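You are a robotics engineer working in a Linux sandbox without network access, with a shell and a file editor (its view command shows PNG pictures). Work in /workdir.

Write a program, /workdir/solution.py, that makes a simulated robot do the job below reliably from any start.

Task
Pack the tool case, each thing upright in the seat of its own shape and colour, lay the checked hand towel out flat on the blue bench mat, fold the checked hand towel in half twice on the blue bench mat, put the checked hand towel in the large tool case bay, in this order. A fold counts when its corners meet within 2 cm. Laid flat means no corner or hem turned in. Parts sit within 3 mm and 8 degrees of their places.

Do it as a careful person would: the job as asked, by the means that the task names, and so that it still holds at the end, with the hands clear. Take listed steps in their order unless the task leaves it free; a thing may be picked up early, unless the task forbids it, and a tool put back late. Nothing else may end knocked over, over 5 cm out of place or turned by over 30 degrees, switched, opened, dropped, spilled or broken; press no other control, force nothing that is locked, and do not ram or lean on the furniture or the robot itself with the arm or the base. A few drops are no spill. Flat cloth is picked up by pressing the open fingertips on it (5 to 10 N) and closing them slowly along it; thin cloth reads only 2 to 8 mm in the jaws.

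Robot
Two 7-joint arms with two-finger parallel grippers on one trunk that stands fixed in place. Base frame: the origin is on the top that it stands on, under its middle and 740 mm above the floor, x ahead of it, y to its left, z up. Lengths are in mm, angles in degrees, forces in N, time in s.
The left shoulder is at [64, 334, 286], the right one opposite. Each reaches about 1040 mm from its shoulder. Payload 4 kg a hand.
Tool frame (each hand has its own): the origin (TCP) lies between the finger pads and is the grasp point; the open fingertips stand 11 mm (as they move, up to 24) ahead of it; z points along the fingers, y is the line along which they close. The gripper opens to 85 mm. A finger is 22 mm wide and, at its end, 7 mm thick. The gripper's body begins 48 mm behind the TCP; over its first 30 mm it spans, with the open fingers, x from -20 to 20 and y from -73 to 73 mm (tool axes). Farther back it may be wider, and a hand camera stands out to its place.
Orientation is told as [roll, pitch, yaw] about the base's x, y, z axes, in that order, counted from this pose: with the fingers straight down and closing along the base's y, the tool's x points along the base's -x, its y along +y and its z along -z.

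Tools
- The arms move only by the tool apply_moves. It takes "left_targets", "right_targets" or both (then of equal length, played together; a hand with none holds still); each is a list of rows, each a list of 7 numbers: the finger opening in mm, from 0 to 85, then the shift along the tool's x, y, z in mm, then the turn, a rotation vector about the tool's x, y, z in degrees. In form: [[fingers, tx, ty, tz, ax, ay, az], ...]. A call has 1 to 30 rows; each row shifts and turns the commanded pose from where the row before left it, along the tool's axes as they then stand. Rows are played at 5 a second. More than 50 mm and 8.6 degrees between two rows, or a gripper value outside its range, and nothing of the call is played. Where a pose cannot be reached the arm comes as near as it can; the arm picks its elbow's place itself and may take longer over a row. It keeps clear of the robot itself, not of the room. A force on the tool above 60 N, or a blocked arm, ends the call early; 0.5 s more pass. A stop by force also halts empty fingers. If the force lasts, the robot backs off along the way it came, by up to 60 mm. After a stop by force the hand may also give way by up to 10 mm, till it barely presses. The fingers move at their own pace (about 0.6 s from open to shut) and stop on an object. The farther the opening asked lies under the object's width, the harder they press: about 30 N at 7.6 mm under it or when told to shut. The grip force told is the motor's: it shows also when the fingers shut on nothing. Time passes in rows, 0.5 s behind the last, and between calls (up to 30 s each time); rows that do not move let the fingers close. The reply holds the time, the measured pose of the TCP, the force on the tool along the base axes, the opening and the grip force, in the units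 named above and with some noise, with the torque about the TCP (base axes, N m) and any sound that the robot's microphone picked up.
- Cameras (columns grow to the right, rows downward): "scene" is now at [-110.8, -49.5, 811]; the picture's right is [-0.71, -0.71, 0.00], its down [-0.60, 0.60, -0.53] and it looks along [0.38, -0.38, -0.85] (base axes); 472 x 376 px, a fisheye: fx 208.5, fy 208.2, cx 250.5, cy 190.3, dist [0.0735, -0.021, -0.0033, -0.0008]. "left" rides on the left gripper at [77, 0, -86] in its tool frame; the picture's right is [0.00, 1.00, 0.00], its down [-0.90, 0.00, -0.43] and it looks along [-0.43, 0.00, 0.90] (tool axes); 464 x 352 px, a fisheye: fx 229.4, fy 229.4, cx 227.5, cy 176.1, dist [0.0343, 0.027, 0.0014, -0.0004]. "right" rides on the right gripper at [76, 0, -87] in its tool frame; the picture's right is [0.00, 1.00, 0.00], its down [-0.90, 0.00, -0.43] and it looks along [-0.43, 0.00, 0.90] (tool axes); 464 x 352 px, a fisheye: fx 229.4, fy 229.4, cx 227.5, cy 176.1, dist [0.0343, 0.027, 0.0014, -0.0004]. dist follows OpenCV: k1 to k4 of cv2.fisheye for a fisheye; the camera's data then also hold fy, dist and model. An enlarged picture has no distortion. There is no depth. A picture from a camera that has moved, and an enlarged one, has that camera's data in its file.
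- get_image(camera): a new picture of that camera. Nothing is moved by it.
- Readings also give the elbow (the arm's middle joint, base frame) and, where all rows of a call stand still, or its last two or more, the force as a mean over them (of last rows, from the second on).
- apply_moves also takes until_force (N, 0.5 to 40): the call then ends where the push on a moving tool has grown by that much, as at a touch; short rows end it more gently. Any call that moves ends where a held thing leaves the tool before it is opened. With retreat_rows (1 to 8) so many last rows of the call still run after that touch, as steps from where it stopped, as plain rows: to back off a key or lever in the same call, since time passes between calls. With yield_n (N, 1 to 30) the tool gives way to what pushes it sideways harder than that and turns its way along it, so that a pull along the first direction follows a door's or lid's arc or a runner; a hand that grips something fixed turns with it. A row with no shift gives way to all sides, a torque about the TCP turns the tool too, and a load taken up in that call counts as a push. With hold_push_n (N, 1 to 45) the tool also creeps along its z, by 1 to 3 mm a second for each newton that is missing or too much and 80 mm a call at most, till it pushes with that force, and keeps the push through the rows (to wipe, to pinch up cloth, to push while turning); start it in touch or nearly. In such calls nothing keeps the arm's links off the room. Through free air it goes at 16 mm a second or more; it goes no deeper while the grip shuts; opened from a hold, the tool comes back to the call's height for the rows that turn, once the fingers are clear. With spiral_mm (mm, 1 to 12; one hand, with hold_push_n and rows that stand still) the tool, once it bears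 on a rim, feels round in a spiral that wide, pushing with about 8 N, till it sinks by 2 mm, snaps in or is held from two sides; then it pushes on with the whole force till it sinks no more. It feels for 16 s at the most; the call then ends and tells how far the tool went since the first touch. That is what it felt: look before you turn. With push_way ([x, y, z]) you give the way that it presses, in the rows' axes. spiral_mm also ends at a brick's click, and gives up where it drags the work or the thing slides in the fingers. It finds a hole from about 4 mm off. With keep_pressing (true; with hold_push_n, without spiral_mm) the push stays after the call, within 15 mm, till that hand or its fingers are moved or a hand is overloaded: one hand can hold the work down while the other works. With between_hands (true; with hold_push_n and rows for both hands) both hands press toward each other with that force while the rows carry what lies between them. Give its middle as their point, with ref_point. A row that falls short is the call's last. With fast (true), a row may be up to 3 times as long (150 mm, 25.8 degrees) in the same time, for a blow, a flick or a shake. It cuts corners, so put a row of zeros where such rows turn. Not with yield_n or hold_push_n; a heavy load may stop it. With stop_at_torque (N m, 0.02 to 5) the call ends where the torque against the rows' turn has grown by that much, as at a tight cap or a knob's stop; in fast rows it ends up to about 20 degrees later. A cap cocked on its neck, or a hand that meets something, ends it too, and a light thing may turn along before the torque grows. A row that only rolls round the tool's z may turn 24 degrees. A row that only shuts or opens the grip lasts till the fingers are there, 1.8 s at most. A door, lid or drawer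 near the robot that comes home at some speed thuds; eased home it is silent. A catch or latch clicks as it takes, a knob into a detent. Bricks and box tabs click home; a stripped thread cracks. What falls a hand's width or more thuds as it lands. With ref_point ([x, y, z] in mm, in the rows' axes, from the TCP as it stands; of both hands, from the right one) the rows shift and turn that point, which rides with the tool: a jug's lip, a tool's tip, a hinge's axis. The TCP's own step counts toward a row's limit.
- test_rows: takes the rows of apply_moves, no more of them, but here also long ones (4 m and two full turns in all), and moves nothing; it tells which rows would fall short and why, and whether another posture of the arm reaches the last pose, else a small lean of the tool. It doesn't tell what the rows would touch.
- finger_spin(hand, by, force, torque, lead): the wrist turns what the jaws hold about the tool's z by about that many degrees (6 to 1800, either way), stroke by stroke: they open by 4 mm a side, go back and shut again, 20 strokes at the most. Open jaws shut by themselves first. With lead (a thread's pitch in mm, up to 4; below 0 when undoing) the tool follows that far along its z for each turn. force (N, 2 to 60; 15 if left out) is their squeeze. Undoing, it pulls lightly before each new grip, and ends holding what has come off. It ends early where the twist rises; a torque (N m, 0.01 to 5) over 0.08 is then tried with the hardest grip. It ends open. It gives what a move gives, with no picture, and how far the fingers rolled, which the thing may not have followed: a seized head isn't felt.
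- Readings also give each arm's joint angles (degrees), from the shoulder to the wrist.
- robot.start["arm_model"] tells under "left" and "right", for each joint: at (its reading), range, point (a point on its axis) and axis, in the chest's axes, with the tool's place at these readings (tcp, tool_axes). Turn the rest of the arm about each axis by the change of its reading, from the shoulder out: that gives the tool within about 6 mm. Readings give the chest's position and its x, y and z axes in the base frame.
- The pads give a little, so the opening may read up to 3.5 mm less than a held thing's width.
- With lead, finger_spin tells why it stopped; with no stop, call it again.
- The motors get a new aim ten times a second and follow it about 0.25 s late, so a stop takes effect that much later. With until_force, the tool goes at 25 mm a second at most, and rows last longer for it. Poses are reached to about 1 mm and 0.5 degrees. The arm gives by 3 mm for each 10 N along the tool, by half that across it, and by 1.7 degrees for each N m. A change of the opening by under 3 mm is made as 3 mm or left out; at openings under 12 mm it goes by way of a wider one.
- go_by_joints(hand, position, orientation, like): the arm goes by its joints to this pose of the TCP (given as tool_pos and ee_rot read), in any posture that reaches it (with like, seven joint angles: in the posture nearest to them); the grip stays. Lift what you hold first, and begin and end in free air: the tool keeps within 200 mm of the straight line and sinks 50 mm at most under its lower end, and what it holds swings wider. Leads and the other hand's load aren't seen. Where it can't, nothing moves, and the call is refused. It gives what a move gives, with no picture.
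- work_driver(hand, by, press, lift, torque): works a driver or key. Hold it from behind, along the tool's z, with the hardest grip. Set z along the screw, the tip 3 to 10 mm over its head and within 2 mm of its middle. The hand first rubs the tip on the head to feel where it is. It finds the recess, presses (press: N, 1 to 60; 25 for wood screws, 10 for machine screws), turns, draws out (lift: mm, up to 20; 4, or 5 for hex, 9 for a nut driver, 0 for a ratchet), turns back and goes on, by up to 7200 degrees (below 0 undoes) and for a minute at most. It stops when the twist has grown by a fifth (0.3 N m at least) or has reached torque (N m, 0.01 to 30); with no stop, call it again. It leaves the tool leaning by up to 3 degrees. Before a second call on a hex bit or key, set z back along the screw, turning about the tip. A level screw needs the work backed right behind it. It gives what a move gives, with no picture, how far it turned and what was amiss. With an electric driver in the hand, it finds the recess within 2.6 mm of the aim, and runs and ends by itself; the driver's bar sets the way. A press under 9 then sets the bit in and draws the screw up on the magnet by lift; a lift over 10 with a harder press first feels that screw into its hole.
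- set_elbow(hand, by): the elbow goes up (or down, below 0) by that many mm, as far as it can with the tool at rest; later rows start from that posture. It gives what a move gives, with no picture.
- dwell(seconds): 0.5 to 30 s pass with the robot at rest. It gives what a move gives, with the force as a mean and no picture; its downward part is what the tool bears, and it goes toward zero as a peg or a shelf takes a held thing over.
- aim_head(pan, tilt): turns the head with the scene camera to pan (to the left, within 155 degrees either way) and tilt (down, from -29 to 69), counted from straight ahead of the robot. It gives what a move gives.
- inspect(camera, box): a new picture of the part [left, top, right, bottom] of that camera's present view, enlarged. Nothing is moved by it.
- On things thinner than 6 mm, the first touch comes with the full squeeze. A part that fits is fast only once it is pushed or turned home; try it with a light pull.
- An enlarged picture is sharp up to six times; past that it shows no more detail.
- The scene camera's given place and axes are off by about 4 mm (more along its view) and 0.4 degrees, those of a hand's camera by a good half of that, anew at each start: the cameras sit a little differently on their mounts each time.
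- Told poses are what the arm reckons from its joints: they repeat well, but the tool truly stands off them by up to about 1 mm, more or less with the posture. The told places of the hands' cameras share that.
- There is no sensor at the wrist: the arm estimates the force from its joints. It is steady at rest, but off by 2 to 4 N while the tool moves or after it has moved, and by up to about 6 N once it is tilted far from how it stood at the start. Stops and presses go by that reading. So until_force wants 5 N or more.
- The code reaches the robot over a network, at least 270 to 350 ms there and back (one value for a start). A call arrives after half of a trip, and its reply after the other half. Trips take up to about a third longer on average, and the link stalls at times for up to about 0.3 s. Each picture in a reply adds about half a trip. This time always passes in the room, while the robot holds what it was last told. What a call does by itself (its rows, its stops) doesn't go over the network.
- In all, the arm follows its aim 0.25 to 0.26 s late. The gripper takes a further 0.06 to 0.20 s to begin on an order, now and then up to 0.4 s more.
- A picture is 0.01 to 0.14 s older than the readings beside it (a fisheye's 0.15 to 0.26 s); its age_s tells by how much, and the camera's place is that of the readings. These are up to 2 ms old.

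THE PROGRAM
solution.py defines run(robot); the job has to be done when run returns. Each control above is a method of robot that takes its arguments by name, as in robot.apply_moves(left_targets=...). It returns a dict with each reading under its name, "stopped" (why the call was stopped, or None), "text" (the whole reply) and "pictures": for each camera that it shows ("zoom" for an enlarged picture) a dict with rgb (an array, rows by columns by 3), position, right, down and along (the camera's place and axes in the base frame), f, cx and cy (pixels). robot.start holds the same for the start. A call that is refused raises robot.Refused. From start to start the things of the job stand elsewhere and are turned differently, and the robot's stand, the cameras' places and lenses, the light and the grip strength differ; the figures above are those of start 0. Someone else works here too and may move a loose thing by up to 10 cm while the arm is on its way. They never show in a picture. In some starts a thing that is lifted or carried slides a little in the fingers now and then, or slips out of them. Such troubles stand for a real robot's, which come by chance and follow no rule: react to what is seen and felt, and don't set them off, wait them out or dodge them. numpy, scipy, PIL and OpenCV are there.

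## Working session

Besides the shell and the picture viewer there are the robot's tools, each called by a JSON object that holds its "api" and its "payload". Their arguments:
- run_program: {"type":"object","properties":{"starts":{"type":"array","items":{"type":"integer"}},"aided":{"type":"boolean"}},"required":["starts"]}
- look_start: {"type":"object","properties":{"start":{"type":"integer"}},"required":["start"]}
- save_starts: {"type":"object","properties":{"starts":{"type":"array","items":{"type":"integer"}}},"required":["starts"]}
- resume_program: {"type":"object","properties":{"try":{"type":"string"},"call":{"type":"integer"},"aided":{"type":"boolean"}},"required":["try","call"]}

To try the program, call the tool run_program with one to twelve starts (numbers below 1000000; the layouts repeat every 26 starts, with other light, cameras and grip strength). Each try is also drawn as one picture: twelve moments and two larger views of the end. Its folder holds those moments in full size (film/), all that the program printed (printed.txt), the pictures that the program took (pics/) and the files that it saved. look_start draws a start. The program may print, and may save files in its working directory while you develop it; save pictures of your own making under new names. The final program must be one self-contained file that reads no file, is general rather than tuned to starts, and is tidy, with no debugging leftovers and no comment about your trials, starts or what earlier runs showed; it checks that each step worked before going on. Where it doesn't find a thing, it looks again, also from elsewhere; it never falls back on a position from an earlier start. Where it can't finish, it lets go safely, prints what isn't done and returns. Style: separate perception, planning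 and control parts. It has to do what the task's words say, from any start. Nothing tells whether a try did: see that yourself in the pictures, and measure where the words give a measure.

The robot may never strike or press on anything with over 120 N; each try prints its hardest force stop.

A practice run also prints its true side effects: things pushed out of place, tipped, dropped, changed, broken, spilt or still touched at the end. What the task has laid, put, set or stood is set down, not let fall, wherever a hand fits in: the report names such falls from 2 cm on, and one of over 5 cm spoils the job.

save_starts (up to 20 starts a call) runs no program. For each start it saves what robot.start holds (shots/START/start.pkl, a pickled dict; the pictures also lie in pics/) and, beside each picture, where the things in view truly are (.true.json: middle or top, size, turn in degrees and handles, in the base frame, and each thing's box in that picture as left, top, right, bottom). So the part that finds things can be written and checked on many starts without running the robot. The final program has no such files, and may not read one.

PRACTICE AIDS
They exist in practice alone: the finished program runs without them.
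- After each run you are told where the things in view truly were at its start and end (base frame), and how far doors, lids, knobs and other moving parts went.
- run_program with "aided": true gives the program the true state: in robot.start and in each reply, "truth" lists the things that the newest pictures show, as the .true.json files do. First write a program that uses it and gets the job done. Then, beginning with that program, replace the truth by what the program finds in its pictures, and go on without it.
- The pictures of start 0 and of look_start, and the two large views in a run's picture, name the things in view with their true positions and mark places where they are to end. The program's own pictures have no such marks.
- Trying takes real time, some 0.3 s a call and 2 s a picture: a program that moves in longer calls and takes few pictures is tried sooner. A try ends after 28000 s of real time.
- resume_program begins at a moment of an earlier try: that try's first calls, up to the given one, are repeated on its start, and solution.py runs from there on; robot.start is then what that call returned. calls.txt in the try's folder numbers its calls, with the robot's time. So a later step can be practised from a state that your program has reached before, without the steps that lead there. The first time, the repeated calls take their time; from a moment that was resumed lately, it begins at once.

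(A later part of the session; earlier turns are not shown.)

View /workdir/view/a.png

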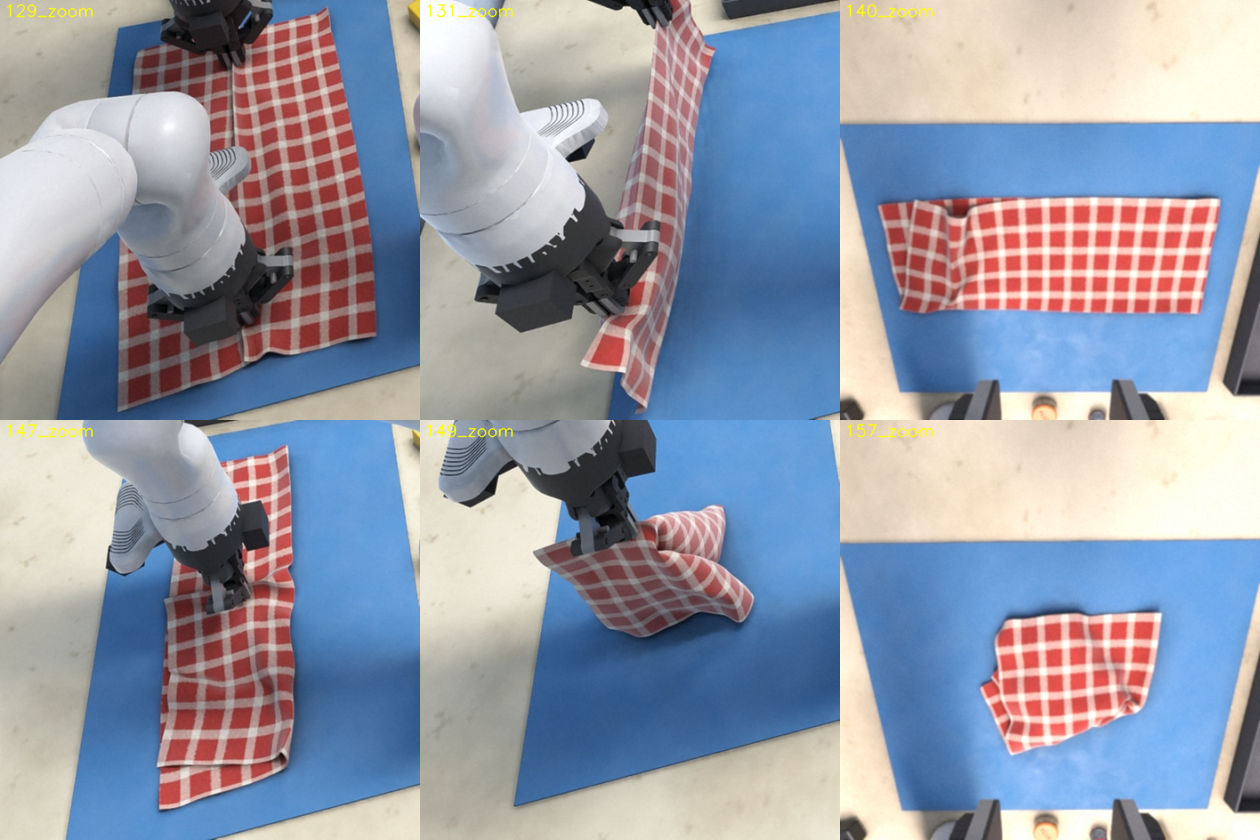

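```bash
cd /workdir && ls && ls src dev && wc -l src/*.py && cat dev/build.sh && cat src/a_base.py
```

```text
__pycache__
dev
pics
runs
shots
solution.py
src
start0
view
dev:
build.sh
ed.py
g.sh
harness.py
last.sh
lib.py
mk.sh
mont.py
oview.py
sheet.py
sum.sh
t1.py
t10.py
t2.py
t3.py
t4.py
t5.py
t6.py
t7.py
t8.py
t9.py
tail_flat.py
tail_pack.py
tail_x.py
towel_trace.py
tv.py
tw.py
util.py
xlib.py

src:
a_base.py
b_see.py
c_things.py
d_towel_see.py
e_plan.py
f_towel_plan.py
g_control.py
h_pack.py
i_towel.py
  176 src/a_base.py
  192 src/b_see.py
  240 src/c_things.py
  131 src/d_towel_see.py
  176 src/e_plan.py
   69 src/f_towel_plan.py
  151 src/g_control.py
  307 src/h_pack.py
  161 src/i_towel.py
 1603 total
#!/bin/bash
# build.sh [tail file]: dev build; build.sh final: clean build
cd /workdir
if [ "$1" = final ]; then cat src/*.py > solution.py; else cat src/*.py dev/harness.py dev/towel_trace.py $1 > solution.py; fi
python3 -m py_compile solution.py
"""Pack the tool case, then spread, fold and stow the checked hand towel.

All work is done in a bench frame that is found from the blue mat: it shares the
base frame's origin and z, and its first axis runs along the mat toward the case.
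Lengths are in mm, angles in degrees, forces in N.
"""
from contextlib import suppress
from dataclasses import dataclass, replace
from functools import cached_property, lru_cache
from itertools import permutations

import cv2
import numpy as np
from scipy.ndimage import gaussian_filter1d, minimum_filter1d
from scipy.optimize import least_squares
from scipy.spatial.transform import Rotation


# =============================================================================
# The things of the job, and plain geometry
# =============================================================================

@dataclass(frozen=True)
class Kind:
    """A part: its footprint, its heights and how it and its seat look."""
    name: str
    length: float
    width: float
    body: float          # height of the body that the fingers can hold
    height: float        # height with knob, posts or prongs
    coloured_from: float  # the part shows its own colour from this height up
    hue: float = None    # None for white and grey things
    spread: float = 13   # how far the hue strays with the light
    round: bool = False
    posts: bool = False  # gold posts on top


KINDS = (
    Kind("meter battery", 46, 26, 17, 17, 0, hue=268, spread=24),
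    Kind("tape roll", 50, 50, 19, 19, 0, hue=230, round=True),
    Kind("flux tin", 38, 38, 22, 22, 16, hue=30, spread=14, round=True),
    Kind("fuse carton", 46, 26, 24, 24, 0, hue=128, spread=36),
    Kind("aerial splitter", 52, 30, 18, 28, 17, posts=True),
    Kind("solder reel", 28, 28, 30, 30, 28, hue=359, spread=16, round=True),
    Kind("signal finder", 82, 52, 28, 34, 0, hue=53, spread=15),
    Kind("power adaptor", 68, 40, 30, 46, 29),
)

MAT = Kind("bench mat", 456, 336, 3, 3, 0, hue=209)
CASE = Kind("tool case", 330, 250, 36, 36, 0)
CASE_FLOOR, CASE_WALL, BAY_LENGTH = 5.0, 5.0, 172.0
RIM_TOP, RIM_PLAY = 15.0, 1.5


def unit(angle):
    angle = np.radians(angle)
    return np.stack([np.cos(angle), np.sin(angle)], -1)


def heading(vector):
    return np.degrees(np.arctan2(vector[..., 1], vector[..., 0]))


def wrap(angle, period=360.0):
    return (angle + period / 2) % period - period / 2


def turned(points, angle):
    """Points in the plane, turned about the origin; both arguments broadcast."""
    c, s = np.cos(np.radians(angle)), np.sin(np.radians(angle))
    x, y = points[..., 0], points[..., 1]
    return np.stack([c * x - s * y, s * x + c * y], -1)


def norm(vectors):
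    return np.linalg.norm(vectors, axis=-1)


def at_height(points, z):
    points = np.asarray(points, float)
    return np.concatenate([points, np.broadcast_to(z, points.shape[:-1])[..., None]], -1)


def about_z(angle):
    return Rotation.from_euler("z", angle, degrees=True).as_matrix()


@dataclass(eq=False)
class Placed:
    """Where a part or its seat is: middle, direction of its length, height of its foot."""
    kind: Kind
    at: np.ndarray
    yaw: float = 0.0
    foot: float = 0.0
    score: float = 0.0

    def outward(self, points):
        """From the thing's own axes to the bench's."""
        return self.at + turned(np.asarray(points, float), self.yaw)

    def inward(self, points):
        return turned(points - self.at, -self.yaw)

    def beyond(self, points):
        """How far points in the plane lie outside the footprint; below 0 inside."""
        local = self.inward(points)
        if self.kind.round:
            return norm(local) - self.kind.length / 2
        over = np.abs(local) - np.array([self.kind.length, self.kind.width]) / 2
        return norm(np.maximum(over, 0)) + np.minimum(over.max(-1), 0)


def outline(kind, count=64):
    """Points round a part's footprint, with their outward normals."""
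    if kind.round:
        normals = unit(np.arange(count) * 360.0 / count)
        return normals * kind.length / 2, normals
    half = np.array([kind.length, kind.width]) / 2
    points, normals = [], []
    for axis in (0, 1):
        share = half[1 - axis] / half.sum()
        along = np.linspace(-1, 1, max(4, round(count * share / 2))) * (half[1 - axis] - 3)
        for sign in (-1, 1):
            normal = np.eye(2)[axis] * sign
            points.append(normal * half + np.outer(along, np.eye(2)[1 - axis]))
            normals.append(np.tile(normal, (len(along), 1)))
    return np.vstack(points), np.vstack(normals)


@dataclass(frozen=True, eq=False)
class Pose:
    """A hand's pose and opening.

    psi is the way that the hand's camera looks; it is not wrapped, so it also tells how
    far the wrist is wound. lean is the way and the angle of the fingers off straight down.
    """
    at: np.ndarray
    psi: float
    lean: np.ndarray = (0.0, 0.0)
    grip: float = 85.0

    @staticmethod
    def of(vector):
        return Pose(vector[:3], vector[3], vector[4:6], vector[6])

    def vector(self):
        return np.array([*self.at, self.psi, *self.lean, self.grip], float)

    def axes(self):
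        tilt = Rotation.from_rotvec([self.lean[1], -self.lean[0], 0], degrees=True).as_matrix()
        return tilt @ about_z(self.psi) @ FINGERS_DOWN

    def but(self, z=None, **changes):
        pose = replace(self, **changes)
        return pose if z is None else replace(pose, at=at_height(pose.at[:2], z))

    def shifted(self, x=0.0, y=0.0, z=0.0):
        return self.but(at=np.add(self.at, [x, y, z]))

    def backed(self, distance):
        return self.but(at=self.at - distance * self.axes()[:, 2])

    def carried(self, source, target, turn):
        """The pose that takes what is held from one foot point to another, upright."""
        return self.but(at=target + about_z(turn) @ (self.at - source), psi=self.psi + turn,
                        lean=turned(np.asarray(self.lean, float), turn))


HANDS = ("left", "right")
FINGERS_DOWN = np.diag([-1.0, 1.0, -1.0])
HAND_CAMERA = np.array([75.7, 0.0, -86.2])


def tip_reach(opening):
    """How far the fingertips stand ahead of the TCP: they swing forward as they close."""
    return 11 + 0.93 * (np.sqrt(57.15 ** 2 - (opening / 2 - 5) ** 2) - 43.1)
```

```bash
cd /workdir && cat src/d_towel_see.py src/f_towel_plan.py
```

```text
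# =============================================================================
# Perception: the towel
# =============================================================================

TOWEL_LENGTH, TOWEL_WIDTH, STRIPE = 393.0, 271.0, 8.0
TOWEL_DIAGONAL = float(np.hypot(TOWEL_LENGTH, TOWEL_WIDTH))


def redness(rgb):
    return np.log(rgb[..., 0] + 12) - np.log(rgb[..., 1] + 12)


def towel_mask(plan, mat):
    """The largest patch of red checks, with the pale stripes between and beside them."""
    rgb = plan.blur(plan.rgb, 0.6 * plan.step)
    red = plan.opened((hue_likeness(rgb, 0, 17, 0.4) > 0.5) & plan.seen, 3)
    near = cv2.dilate(red.astype(np.uint8), plan.disc(2 * STRIPE + 4)) > 0
    pink = redness(rgb) > max(redness(plan.view.bench).item(), 0.0) + 0.1
    on_mat = (mat.beyond(plan.grid) < -4) & (chroma(rgb)[..., 0] > -0.2)
    mask = plan.closed(red | plan.opened(near & (pink | on_mat) & plan.seen, 4), 1.6 * STRIPE)
    patches = plan.blobs(mask, 1500)
    return plan.filled(patches[0]) if patches else None


@dataclass(eq=False)
class Tip:
    """A point of the towel's outline, the two sides that run from it, and how like hems they are."""
    at: np.ndarray
    sides: np.ndarray
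    hems: np.ndarray

    @property
    def inward(self):
        return unit(heading(self.sides.sum(0)))

    @property
    def angle(self):
        return np.degrees(np.arccos(np.clip(self.sides[0] @ self.sides[1], -1, 1)))

    @property
    def sure(self):
        """0 to 1: how likely this is a corner of the towel and not of a fold."""
        square = ramp(abs(self.angle - 88), 35, 12)
        return float(max(self.hems.min() * (0.6 + 0.4 * square), 0.45 * self.hems.max() * ramp(self.angle, 100, 65)))


class Cloth:
    """The towel as it is seen from above."""

    def __init__(self, plan, mask):
        self.plan, self.mask = plan, mask
        ring = plan.blobs(mask, 0)[0]
        ring = ring if cv2.contourArea(ring.astype(np.float32), True) > 0 else ring[::-1]
        ring = gaussian_filter1d(ring, 1.5 / plan.step, axis=0, mode="wrap")
        run = np.r_[0, np.cumsum(norm(np.diff(ring, axis=0)))]
        self.outline = np.stack([np.interp(np.arange(0, run[-1], 2.0), run, column) for column in ring.T], -1)
        self.middle = plan.grid[mask].mean(0)
        self.spread = area(self.outline) / (TOWEL_LENGTH * TOWEL_WIDTH)
        around = cv2.dilate(mask.astype(np.uint8), plan.disc(3 * plan.step)) > 0
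        self.whole = plan.seen[around].all() and around[1:-1, 1:-1].sum() == around.sum()

    @staticmethod
    def find(view, middle, size, mat, z=8.0):
        plan = Plan(view, middle, size, z, float(np.clip(size / 500, 1.0, 3.0)))
        mask = towel_mask(plan, mat)
        return None if mask is None else Cloth(plan, mask)

    def covers(self, points):
        return self.plan.sample(self.mask, points) > 0.5

    def corners(self, way):
        """The corners of an outline with four straight sides, anticlockwise; the first side runs about this way."""
        middle, _, _, yaw = rectangle(self.outline)
        yaw = heading(way) + wrap(yaw - heading(way), 90)
        lines = []
        for quarter in range(4):
            x, y = turned(self.outline - middle, -yaw - 90 * quarter).T
            side = self.outline[(np.abs(x) < 0.85 * x.max()) & (y < 0.6 * y.min())]
            lines.append(cv2.fitLine(side.astype(np.float32), cv2.DIST_L1, 0, 0.01, 0.01).reshape(2, 2))
        return np.array([point + way * np.linalg.solve(np.stack([way, -other_way], 1), other - point)[0]
                         for (way, point), (other_way, other) in zip(lines, np.roll(lines, 1, 0))], float)

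    def lies_flat(self):
        """Whether the outline is the towel's full rectangle, with no corner or hem turned in."""
        middle, length, width, yaw = rectangle(self.outline)
        local = turned(self.outline - middle, -yaw)
        corners = np.array([[-1, -1], [1, -1], [1, 1], [-1, 1]]) * [length / 2, width / 2]
        missing = max(norm(local - corner).min() for corner in corners)
        return self.spread > 0.94 and missing < 18 and length > TOWEL_LENGTH - 10 and width > TOWEL_WIDTH - 10

    def lies_on(self, mat):
        return mat.beyond(self.outline).max() < 0

    @cached_property
    def stripes(self):
        """The slope of the pattern at each cell; none at the outline."""
        plan = self.plan
        smooth = plan.blur(redness(plan.rgb), 1.3)
        inner = cv2.erode(self.mask.astype(np.uint8), plan.disc(7))
        return np.dstack(np.gradient(smooth)[::-1]) * inner[..., None]

    def runs_with_stripes(self, points, way):
        """0 to 1: whether the stripes at these points run this way, as they do beside a hem."""
        slopes = self.plan.sample(self.stripes, points).reshape(-1, 2)
        weight, off = norm(slopes) ** 2, wrap(heading(slopes) - heading(way) - 90, 180)
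        return float(ramp(weight @ np.exp(-(off / 14) ** 2) / (weight.sum() + 1e-6), 0.1, 0.3))

    def hem_between(self, start, end, inward):
        """How much of the way between two points the stripes run along it."""
        line = np.linspace(start, end, 120)
        band = line + np.arange(4.0, 34.0, 2.0)[:, None, None] * inward
        return np.mean([self.runs_with_stripes(part, end - start) for part in np.split(band, 6, axis=1)])

    @cached_property
    def tips(self):
        ring, count = self.outline, len(self.outline)
        back, ahead = np.roll(ring, 13, 0) - ring, np.roll(ring, -13, 0) - ring
        angle = (heading(back) - heading(ahead)) % 360
        tips = []
        for index in np.flatnonzero((angle < 132) & (angle == minimum_filter1d(angle, 17, mode="wrap"))):
            sides, hems = [], []
            for sign in (-1, 1):
                side = ring[(index + sign * np.arange(3, 22)) % count]
                way = unit(heading(side[-7:].mean(0) - side[:7].mean(0)))
                inside = side + np.arange(4.0, 28.0, 1.5)[:, None, None] * turned(way, 90 * sign)
                sides.append(way)
                hems.append(self.runs_with_stripes(inside, way))
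            tips.append(Tip(ring[index], np.array(sides), np.array(hems)))
        return tips


# =============================================================================
# Planning: where to pinch the towel, and how to lay it
# =============================================================================

PINCH_OPENING, PINCH_DEPTH = 36.0, 13.0
ALONG, ACROSS = np.eye(2)


@dataclass(eq=False)
class Pinch:
    """A place to gather the cloth, the way that the gathered ridge runs, and the tip that it goes by."""
    at: np.ndarray
    ridge: float
    tip: Tip = None
    opening: float = PINCH_OPENING


@dataclass(eq=False)
class Hold:
    """One or two pinches to hang the towel from; body is the way in which it lies from them."""
    name: str
    pinches: list
    body: np.ndarray
    drop: float
    worth: float


def corner_pinch(cloth, tip):
    """A pinch beside a corner, or across it where it is folded to a narrow point."""
    if tip.angle < 62:
        return Pinch(tip.at + 25 * tip.inward, heading(tip.inward), tip)
    along = tip.sides[np.argmax(tip.hems)]
    return hem_pinch(cloth, tip, along, turned(along, 90) * np.sign(tip.inward @ turned(along, 90)), 20)


def hem_pinch(cloth, tip, along, body, inset):
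    """A pinch on a hem, this far from a tip, with the outer finger just off the cloth."""
    depths = np.arange(-25.0, 30.0)
    line = tip.at + inset * along + np.outer(depths, body)
    on = cloth.covers(line)
    return Pinch(line[np.argmax(on) if on.any() else 25] + PINCH_DEPTH * body, heading(along), tip)


def holds(cloth):
    """The ways to pick the towel up that should open it further, the most promising first."""
    found = []
    for a, b in permutations(cloth.tips, 2):
        gap, way = norm(b.at - a.at), unit(heading(b.at - a.at))
        side = np.argmax(a.sides @ way)
        body = turned(way, 90) * np.sign(a.sides[1 - side] @ turned(way, 90))
        if -35 < gap - TOWEL_LENGTH < 18 and a.sides[side] @ way > 0.93 and a.sure >= b.sure:
            hem = cloth.hem_between(a.at, b.at, body)
            if a.sure * hem > 0.15:
                pinches = [hem_pinch(cloth, a, way, body, 20), hem_pinch(cloth, b, -way, body, 20)]
                found.append(Hold("long hem", pinches, body, TOWEL_WIDTH, 1.5 + a.sure + hem + b.sure))
        if gap > TOWEL_LENGTH + 22 and way[0] > 0:
            worth = 1.5 + ramp(gap, TOWEL_LENGTH, TOWEL_DIAGONAL) + (a.sure + b.sure) / 4
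            found.append(Hold("diagonal", [corner_pinch(cloth, a), corner_pinch(cloth, b)], turned(way, -90), 230.0, worth))
    for tip in cloth.tips:
        worth = tip.sure + norm(tip.at - cloth.middle) / 500 + 0.2 * ramp(tip.angle, 120, 70)
        found.append(Hold("corner", [corner_pinch(cloth, tip)], tip.inward, TOWEL_DIAGONAL - 20, worth))
    return sorted(found, key=lambda hold: -hold.worth)


def laying(end, trailing, drop, steps=4):
    """Poses that let hanging cloth down along a slope, so that it trails flat behind the hand."""
    return [end.shifted(*(trailing * share * (drop + 20)), share * drop) for share in np.linspace(1, 0, steps + 1)]
```

```bash
cd /workdir && cat src/g_control.py src/i_towel.py
```

```text
# =============================================================================
# Control: arms and cameras
# =============================================================================

class Trouble(Exception):
    """A step didn't work out."""


class Arms:
    """Moves the hands to poses in the bench frame, and takes their cameras' pictures."""

    def __init__(self, robot):
        self.robot, self.state = robot, robot.start
        self.grip = {hand: 85.0 for hand in HANDS}
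        self.camera_error = {hand: np.zeros(6) for hand in HANDS}
        self.cameras = {}
        self.set_frame(0.0)

    def set_frame(self, yaw):
        self.frame = about_z(yaw)
        start = self.robot.start
        chest = (np.array(start["chest position"]) @ self.frame, self.frame.T @ np.array(start["chest axes"]).T)
        self.reach = {hand: Reach(start["arm_model"][hand], *chest) for hand in HANDS}
        self.psi = {}

    def pose(self, hand):
        """The hand's measured pose, with the opening that it was last told."""
        turn = Rotation.from_euler("xyz", self.state[hand + "_ee_rot"], degrees=True).as_matrix()
        axes = self.frame.T @ turn @ FINGERS_DOWN
        lean = unit(heading(axes[:2, 2])) * np.degrees(np.arccos(np.clip(-axes[2, 2], -1, 1)))
        pose = Pose(np.array(self.state[hand + "_tool_pos"]) @ self.frame, 0.0, lean, self.grip[hand])
        spin = FINGERS_DOWN @ pose.axes().T @ axes @ FINGERS_DOWN
        pose = pose.but(psi=heading(spin[:2, 0]))
        if hand not in self.psi:
            return self.reach[hand].unwound(pose)
        return pose.but(psi=self.psi[hand] + wrap(pose.psi - self.psi[hand]))

    def width(self, hand):
        return self.state[hand + "_gripper_width"]

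    def force(self, hand):
        return np.array(self.state[hand + "_contact_force"]) @ self.frame

    def _steps(self, paths, step, turn):
        """Waypoints cut into rows that both hands play together, each list led by the present pose."""
        lines = {hand: [self.pose(hand).vector()] for hand in paths}
        for targets in zip(*paths.values()):
            changes = {hand: target.vector() - lines[hand][-1] for hand, target in zip(paths, targets)}
            count = max(max(norm(c[:3]) / step, (abs(c[3]) + norm(c[4:6])) / turn) for c in changes.values())
            count = max(1, int(np.ceil(count - 0.03)))
            for hand, change in changes.items():
                lines[hand] += list(lines[hand][-1] + np.outer(np.arange(1, count + 1) / count, change))
        return {hand: [Pose.of(vector) for vector in line] for hand, line in lines.items()}

    @staticmethod
    def _rows(poses):
        rows = []
        for before, after in zip(poses, poses[1:]):
            axes = before.axes()
            turn = Rotation.from_matrix(axes.T @ after.axes()).as_rotvec(degrees=True)
            rows.append([float(x) for x in (np.clip(after.grip, 0, 85), *((after.at - before.at) @ axes), *turn)])
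        return rows

    def move(self, paths, step=45.0, **options):
        """Play each hand's list of poses; False if the move was stopped on the way."""
        lines = self._steps(paths, step, 8.0)
        count = len(next(iter(lines.values()))) - 1
        for first in range(0, count, 30):
            chunk = {hand: line[first:first + 31] for hand, line in lines.items()}
            self.state = self.robot.apply_moves(
                **{hand + "_targets": self._rows(poses) for hand, poses in chunk.items()}, **options)
            for hand, poses in chunk.items():
                self.grip[hand], self.psi[hand] = poses[-1].grip, poses[len(poses) // 2].psi
            if self.state["stopped"]:
                return False
        return True

    def go(self, paths, step=45.0):
        """A move through free air."""
        if not self.move(paths, step):
            raise Trouble(f"a move was stopped: {self.state['stopped']}")

    def rest(self):
        self.state = self.robot.dwell(seconds=0.5)

    def settle(self, hand, pose):
        """Go to a pose, and once more if the hand comes to rest beside it."""
        for _ in range(3):
            self.go({hand: [pose]}, 25.0)
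            now = self.pose(hand)
            if norm((now.at - pose.at)[:2]) < 0.8 and abs(now.psi - pose.psi) < 1:
                break

    def raise_elbow(self, hand):
        """Undo the sideways drift of the elbow that long ways leave behind."""
        if abs(self.state[hand + "_joint angles"][2]) > 25:
            with suppress(self.robot.Refused):
                self.state = self.robot.set_elbow(hand=hand, by=150)

    def tuck_left_elbow(self):
        """Swing the left elbow toward the middle, away from the wall that it drifts to."""
        joints = list(self.state["left_joint angles"])
        if joints[2] < 3:
            joints[2] += 2.6 * (12 - joints[2])
            with suppress(self.robot.Refused):
                self.state = self.robot.go_by_joints(hand="left", position=self.state["left_tool_pos"],
                                                     orientation=self.state["left_ee_rot"], like=joints)

    def can(self, paths):
        lines = self._steps(paths, 400.0, 45.0)
        try:
            reply = self.robot.test_rows(**{hand + "_targets": self._rows(line) for hand, line in lines.items()})
        except self.robot.Refused:
            return False
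        return "fall short" not in reply["text"]

    def _view(self, picture, camera):
        axes = self.frame.T @ np.array([picture["right"], picture["down"], picture["along"]], float).T
        if camera not in HANDS:
            return View(picture, np.array(picture["position"]) @ self.frame, axes)
        pose = self.pose(camera)
        solids = [pose.at + solid @ pose.axes().T for solid in hand_solids(round(self.width(camera)))[:5]]
        view = View(picture, pose.at + pose.axes() @ HAND_CAMERA, axes, solids)
        return view.corrected(self.camera_error[camera])

    def wide_view(self, camera):
        self.rest()
        view = self._view(self.robot.get_image(camera=camera)["pictures"][camera], camera)
        if camera in HANDS:
            self.cameras[camera] = (view.picture, self.pose(camera).axes().T @ view.axes)
        return view

    def camera_at(self, hand, pose):
        """The hand's camera as it would stand at a pose."""
        if hand not in self.cameras:
            self.wide_view(hand)
        picture, axes = self.cameras[hand]
        return View(picture, pose.at + pose.axes() @ HAND_CAMERA, pose.axes() @ axes)

    def close_view(self, hand, middle, radius, z=0.0):
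        """An enlarged picture of a circle on the bench."""
        camera = self.camera_at(hand, self.pose(hand))
        size = np.array(camera.picture["rgb"].shape[1::-1])
        pixels = np.clip(camera.pixels(at_height(middle + radius * unit(np.arange(0, 360, 30)), z)), 0, size)
        side = np.clip(np.ptp(pixels, axis=0).max(), 60, 320)
        corner = np.clip((pixels.min(0) + pixels.max(0) - side) / 2, 0, size - side)
        box = [int(x) for x in (*corner, *(corner + side))]
        self.rest()
        return self._view(self.robot.inspect(camera=hand, box=box)["pictures"]["zoom"], hand)


# =============================================================================
# The job: spreading, folding and stowing the towel
# =============================================================================

class TowelHands:
    """Looks at the towel, pinches it and lets it go."""

    def __init__(self, bench):
        self.bench, self.arms = bench, bench.arms
        self.last = None
        self.far_side = bench.mat.at[1] + MAT.width / 2 + 150

    def find(self):
        """Find the towel in a wide picture, from over the mat or from beside it."""
        mat = self.bench.mat
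        for offset in ((230, 200), (60, 100), (230, -100), (400, 200), (-100, 200)):
            if self.bench.go_to_look(mat.outward(offset), 350):
                cloth = Cloth.find(self.arms.wide_view("right"), mat.outward([100, 70]), 900, mat)
                if cloth and cloth.spread > 0.08:
                    return cloth.middle, 170.0
        raise Trouble("the towel is not to be seen")

    def look(self, middle=None, radius=280.0):
        """The whole towel from above, with the hands out of the way."""
        self.bench.park("left")
        for _ in range(4):
            if middle is None:
                middle, radius = self.find()
            spot = np.minimum(middle, [np.inf, self.far_side - 110])
            cloth = None
            if self.bench.go_to_look(spot, 340, 270 if radius > 180 else 180):
                view = self.arms.close_view("right", middle, radius + 20)
                cloth = Cloth.find(view, middle, 2 * radius + 120, self.bench.mat)
            if cloth and cloth.whole:
                self.far_side = max(self.far_side, cloth.outline[:, 1].max() - 40)
                return cloth
            middle, radius = (cloth.middle, min(300.0, radius + 60)) if cloth else (None, None)
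        raise Trouble("the towel can't be seen whole")

    def pinch_pose(self, pinch, flip=0):
        z = self.bench.foot_at(pinch.at) + tip_reach(pinch.opening) + 2
        return Pose(at_height(pinch.at, z), pinch.ridge + flip, grip=pinch.opening)

    def has_room(self, pose):
        points = pose.at + np.vstack(hand_solids(pose.grip)) @ pose.axes().T
        return max(points[:, 1].max(), pose.at[1] + 60) < self.far_side and clearance(pose, [self.bench.case.body]) > 3

    def hover(self, poses):
        paths = {hand: [pose.but(z=110)] for hand, pose in poses.items()}
        self.arms.go(paths)
        self.arms.raise_elbow("right")
        if "left" in poses:
            self.arms.tuck_left_elbow()

    def correction(self, hand, tip):
        """How far a tip lies from where it was seen before, by a look from close by."""
        view = self.arms.close_view(hand, tip.at, 75)
        cloth = Cloth.find(view, tip.at, 200, self.bench.mat)
        shifts = [other.at - tip.at for other in cloth.tips if other.inward @ tip.inward > 0.7] if cloth else []
        shift = min(shifts, key=norm, default=None)
        if shift is not None and norm(shift) < 22:
            return shift
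        if cloth and norm(cloth.outline - tip.at).min() < 12:
            return np.zeros(2)
        raise Trouble("it is not where it was")

    def pinch(self, poses):
        """Press the open fingertips on the cloth and close them along it."""
        arms = self.arms
        arms.go({hand: [pose.shifted(z=25)] for hand, pose in poses.items()})
        arms.move({hand: [pose] for hand, pose in poses.items()}, 5.0, until_force=10)
        rows = {hand: [arms.pose(hand)] * 4 + [arms.pose(hand).but(grip=0)] * 3 for hand in poses}
        arms.move(rows, hold_push_n=7)
        self.still_holding(poses)

    def still_holding(self, hands):
        if any(self.arms.width(hand) < 1.5 for hand in hands):
            raise Trouble("the fingers hold no cloth")

    def release(self, hands):
        opened = {hand: self.arms.pose(hand).but(grip=PINCH_OPENING + 6) for hand in hands}
        self.arms.move({hand: [pose, pose.shifted(z=30), pose.but(z=max(pose.at[2] + 30, 110))]
                        for hand, pose in opened.items()}, 25.0)


class Spreader:
    """Opens the towel out by hanging it from its corners and laying it down again."""

    def __init__(self, hands):
        self.hands, self.bench, self.arms = hands, hands.bench, hands.arms

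    def run(self):
        cloth = self.hands.look()
        for _ in range(6):
            if cloth.lies_flat() and cloth.lies_on(self.bench.mat):
                return cloth
            try:
                hold, poses, paths = self.plan(cloth)
                middle = self.carry_out(hold, poses, paths)
            except Trouble as trouble:
                print(f"towel: {trouble}")
                self.hands.release(HANDS)
                middle = cloth.middle
            cloth = self.hands.look(middle)
        raise Trouble("it won't lie flat")

    def ends(self, hold, pinches):
        """Where the pinches are to be set down, and the way in which the towel then trails from them."""
        mat = self.bench.mat
        if len(pinches) == 1:
            return [mat.outward([-200, 50])], unit(28.0)
        span = pinches[1].at - pinches[0].at
        trailing = ACROSS * np.sign(hold.body @ turned(span, 90))
        row = 20 - (TOWEL_WIDTH / 2 - PINCH_DEPTH) if trailing[1] > 0 else hold.drop + 15
        return [mat.outward([side * norm(span) / 2, row]) for side in (-1, 1)], trailing

    def path(self, hand, pose, end, turn, trailing, drop):
        """From the pinch up till the towel hangs free, round to the slope, and down it."""
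        held, reach = pose.but(grip=0), self.arms.reach[hand]
        last = held.but(at=at_height(end, MAT.height + tip_reach(0) + 4), psi=pose.psi + turn)
        slope = laying(last, trailing, drop)
        room = self.hands.far_side - 70
        slope = [p.but(at=np.minimum(p.at, [np.inf, room, np.inf])) for p in slope]
        rise = [held.shifted(z=40), held.but(at=(held.at + slope[0].at) / 2).but(z=0.75 * drop)]
        return [reach.eased(p, 15.0) for p in rise + slope]

    def plan(self, cloth):
        """The most promising hold that the arms can make, with its poses and paths."""
        for hold in holds(cloth):
            pinches = sorted(hold.pinches, key=lambda pinch: pinch.at @ [1, -0.5])
            hold = replace(hold, pinches=pinches)
            ends, trailing = self.ends(hold, pinches)
            turn = wrap(heading(trailing) - heading(hold.body))
            poses, paths = {}, {}
            for hand, pinch, end in zip(HANDS[-len(pinches):], pinches, ends):
                reach, options = self.arms.reach[hand], []
                for flip in (0, 180):
                    pose = reach.unwound(self.hands.pinch_pose(pinch, flip))
                    path = self.path(hand, pose, end, turn, trailing, hold.drop)
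                    cost = max(arm_cost(reach, pose), *(abs(reach.winding(p)) / 100 for p in path))
                    if cost < np.inf and self.hands.has_room(pose) and all(abs(reach.winding(p)) < 168 for p in path):
                        options.append((cost, pose, path))
                if options:
                    _, poses[hand], paths[hand] = min(options, key=lambda option: option[0])
            if len(poses) == len(pinches) and self.arms.can(
                    {hand: [poses[hand].but(z=110), poses[hand]] + paths[hand] for hand in poses}):
                return hold, poses, paths
        raise Trouble("no hold on it is in reach")

    def carry_out(self, hold, poses, paths):
        hands = self.hands
        hands.hover(poses)
        shifts = {hand: hands.correction(hand, pinch.tip) for hand, pinch in zip(poses, hold.pinches)}
        hands.pinch({hand: pose.shifted(*shifts[hand]) for hand, pose in poses.items()})
        self.arms.go({hand: path[:3] for hand, path in paths.items()}, 35.0)
        hands.still_holding(poses)
        self.arms.go({hand: path[3:] for hand, path in paths.items()}, 28.0)
        hands.release(poses)
        return np.mean([pose.at[:2] for path in paths.values() for pose in path[2:]], 0)
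```

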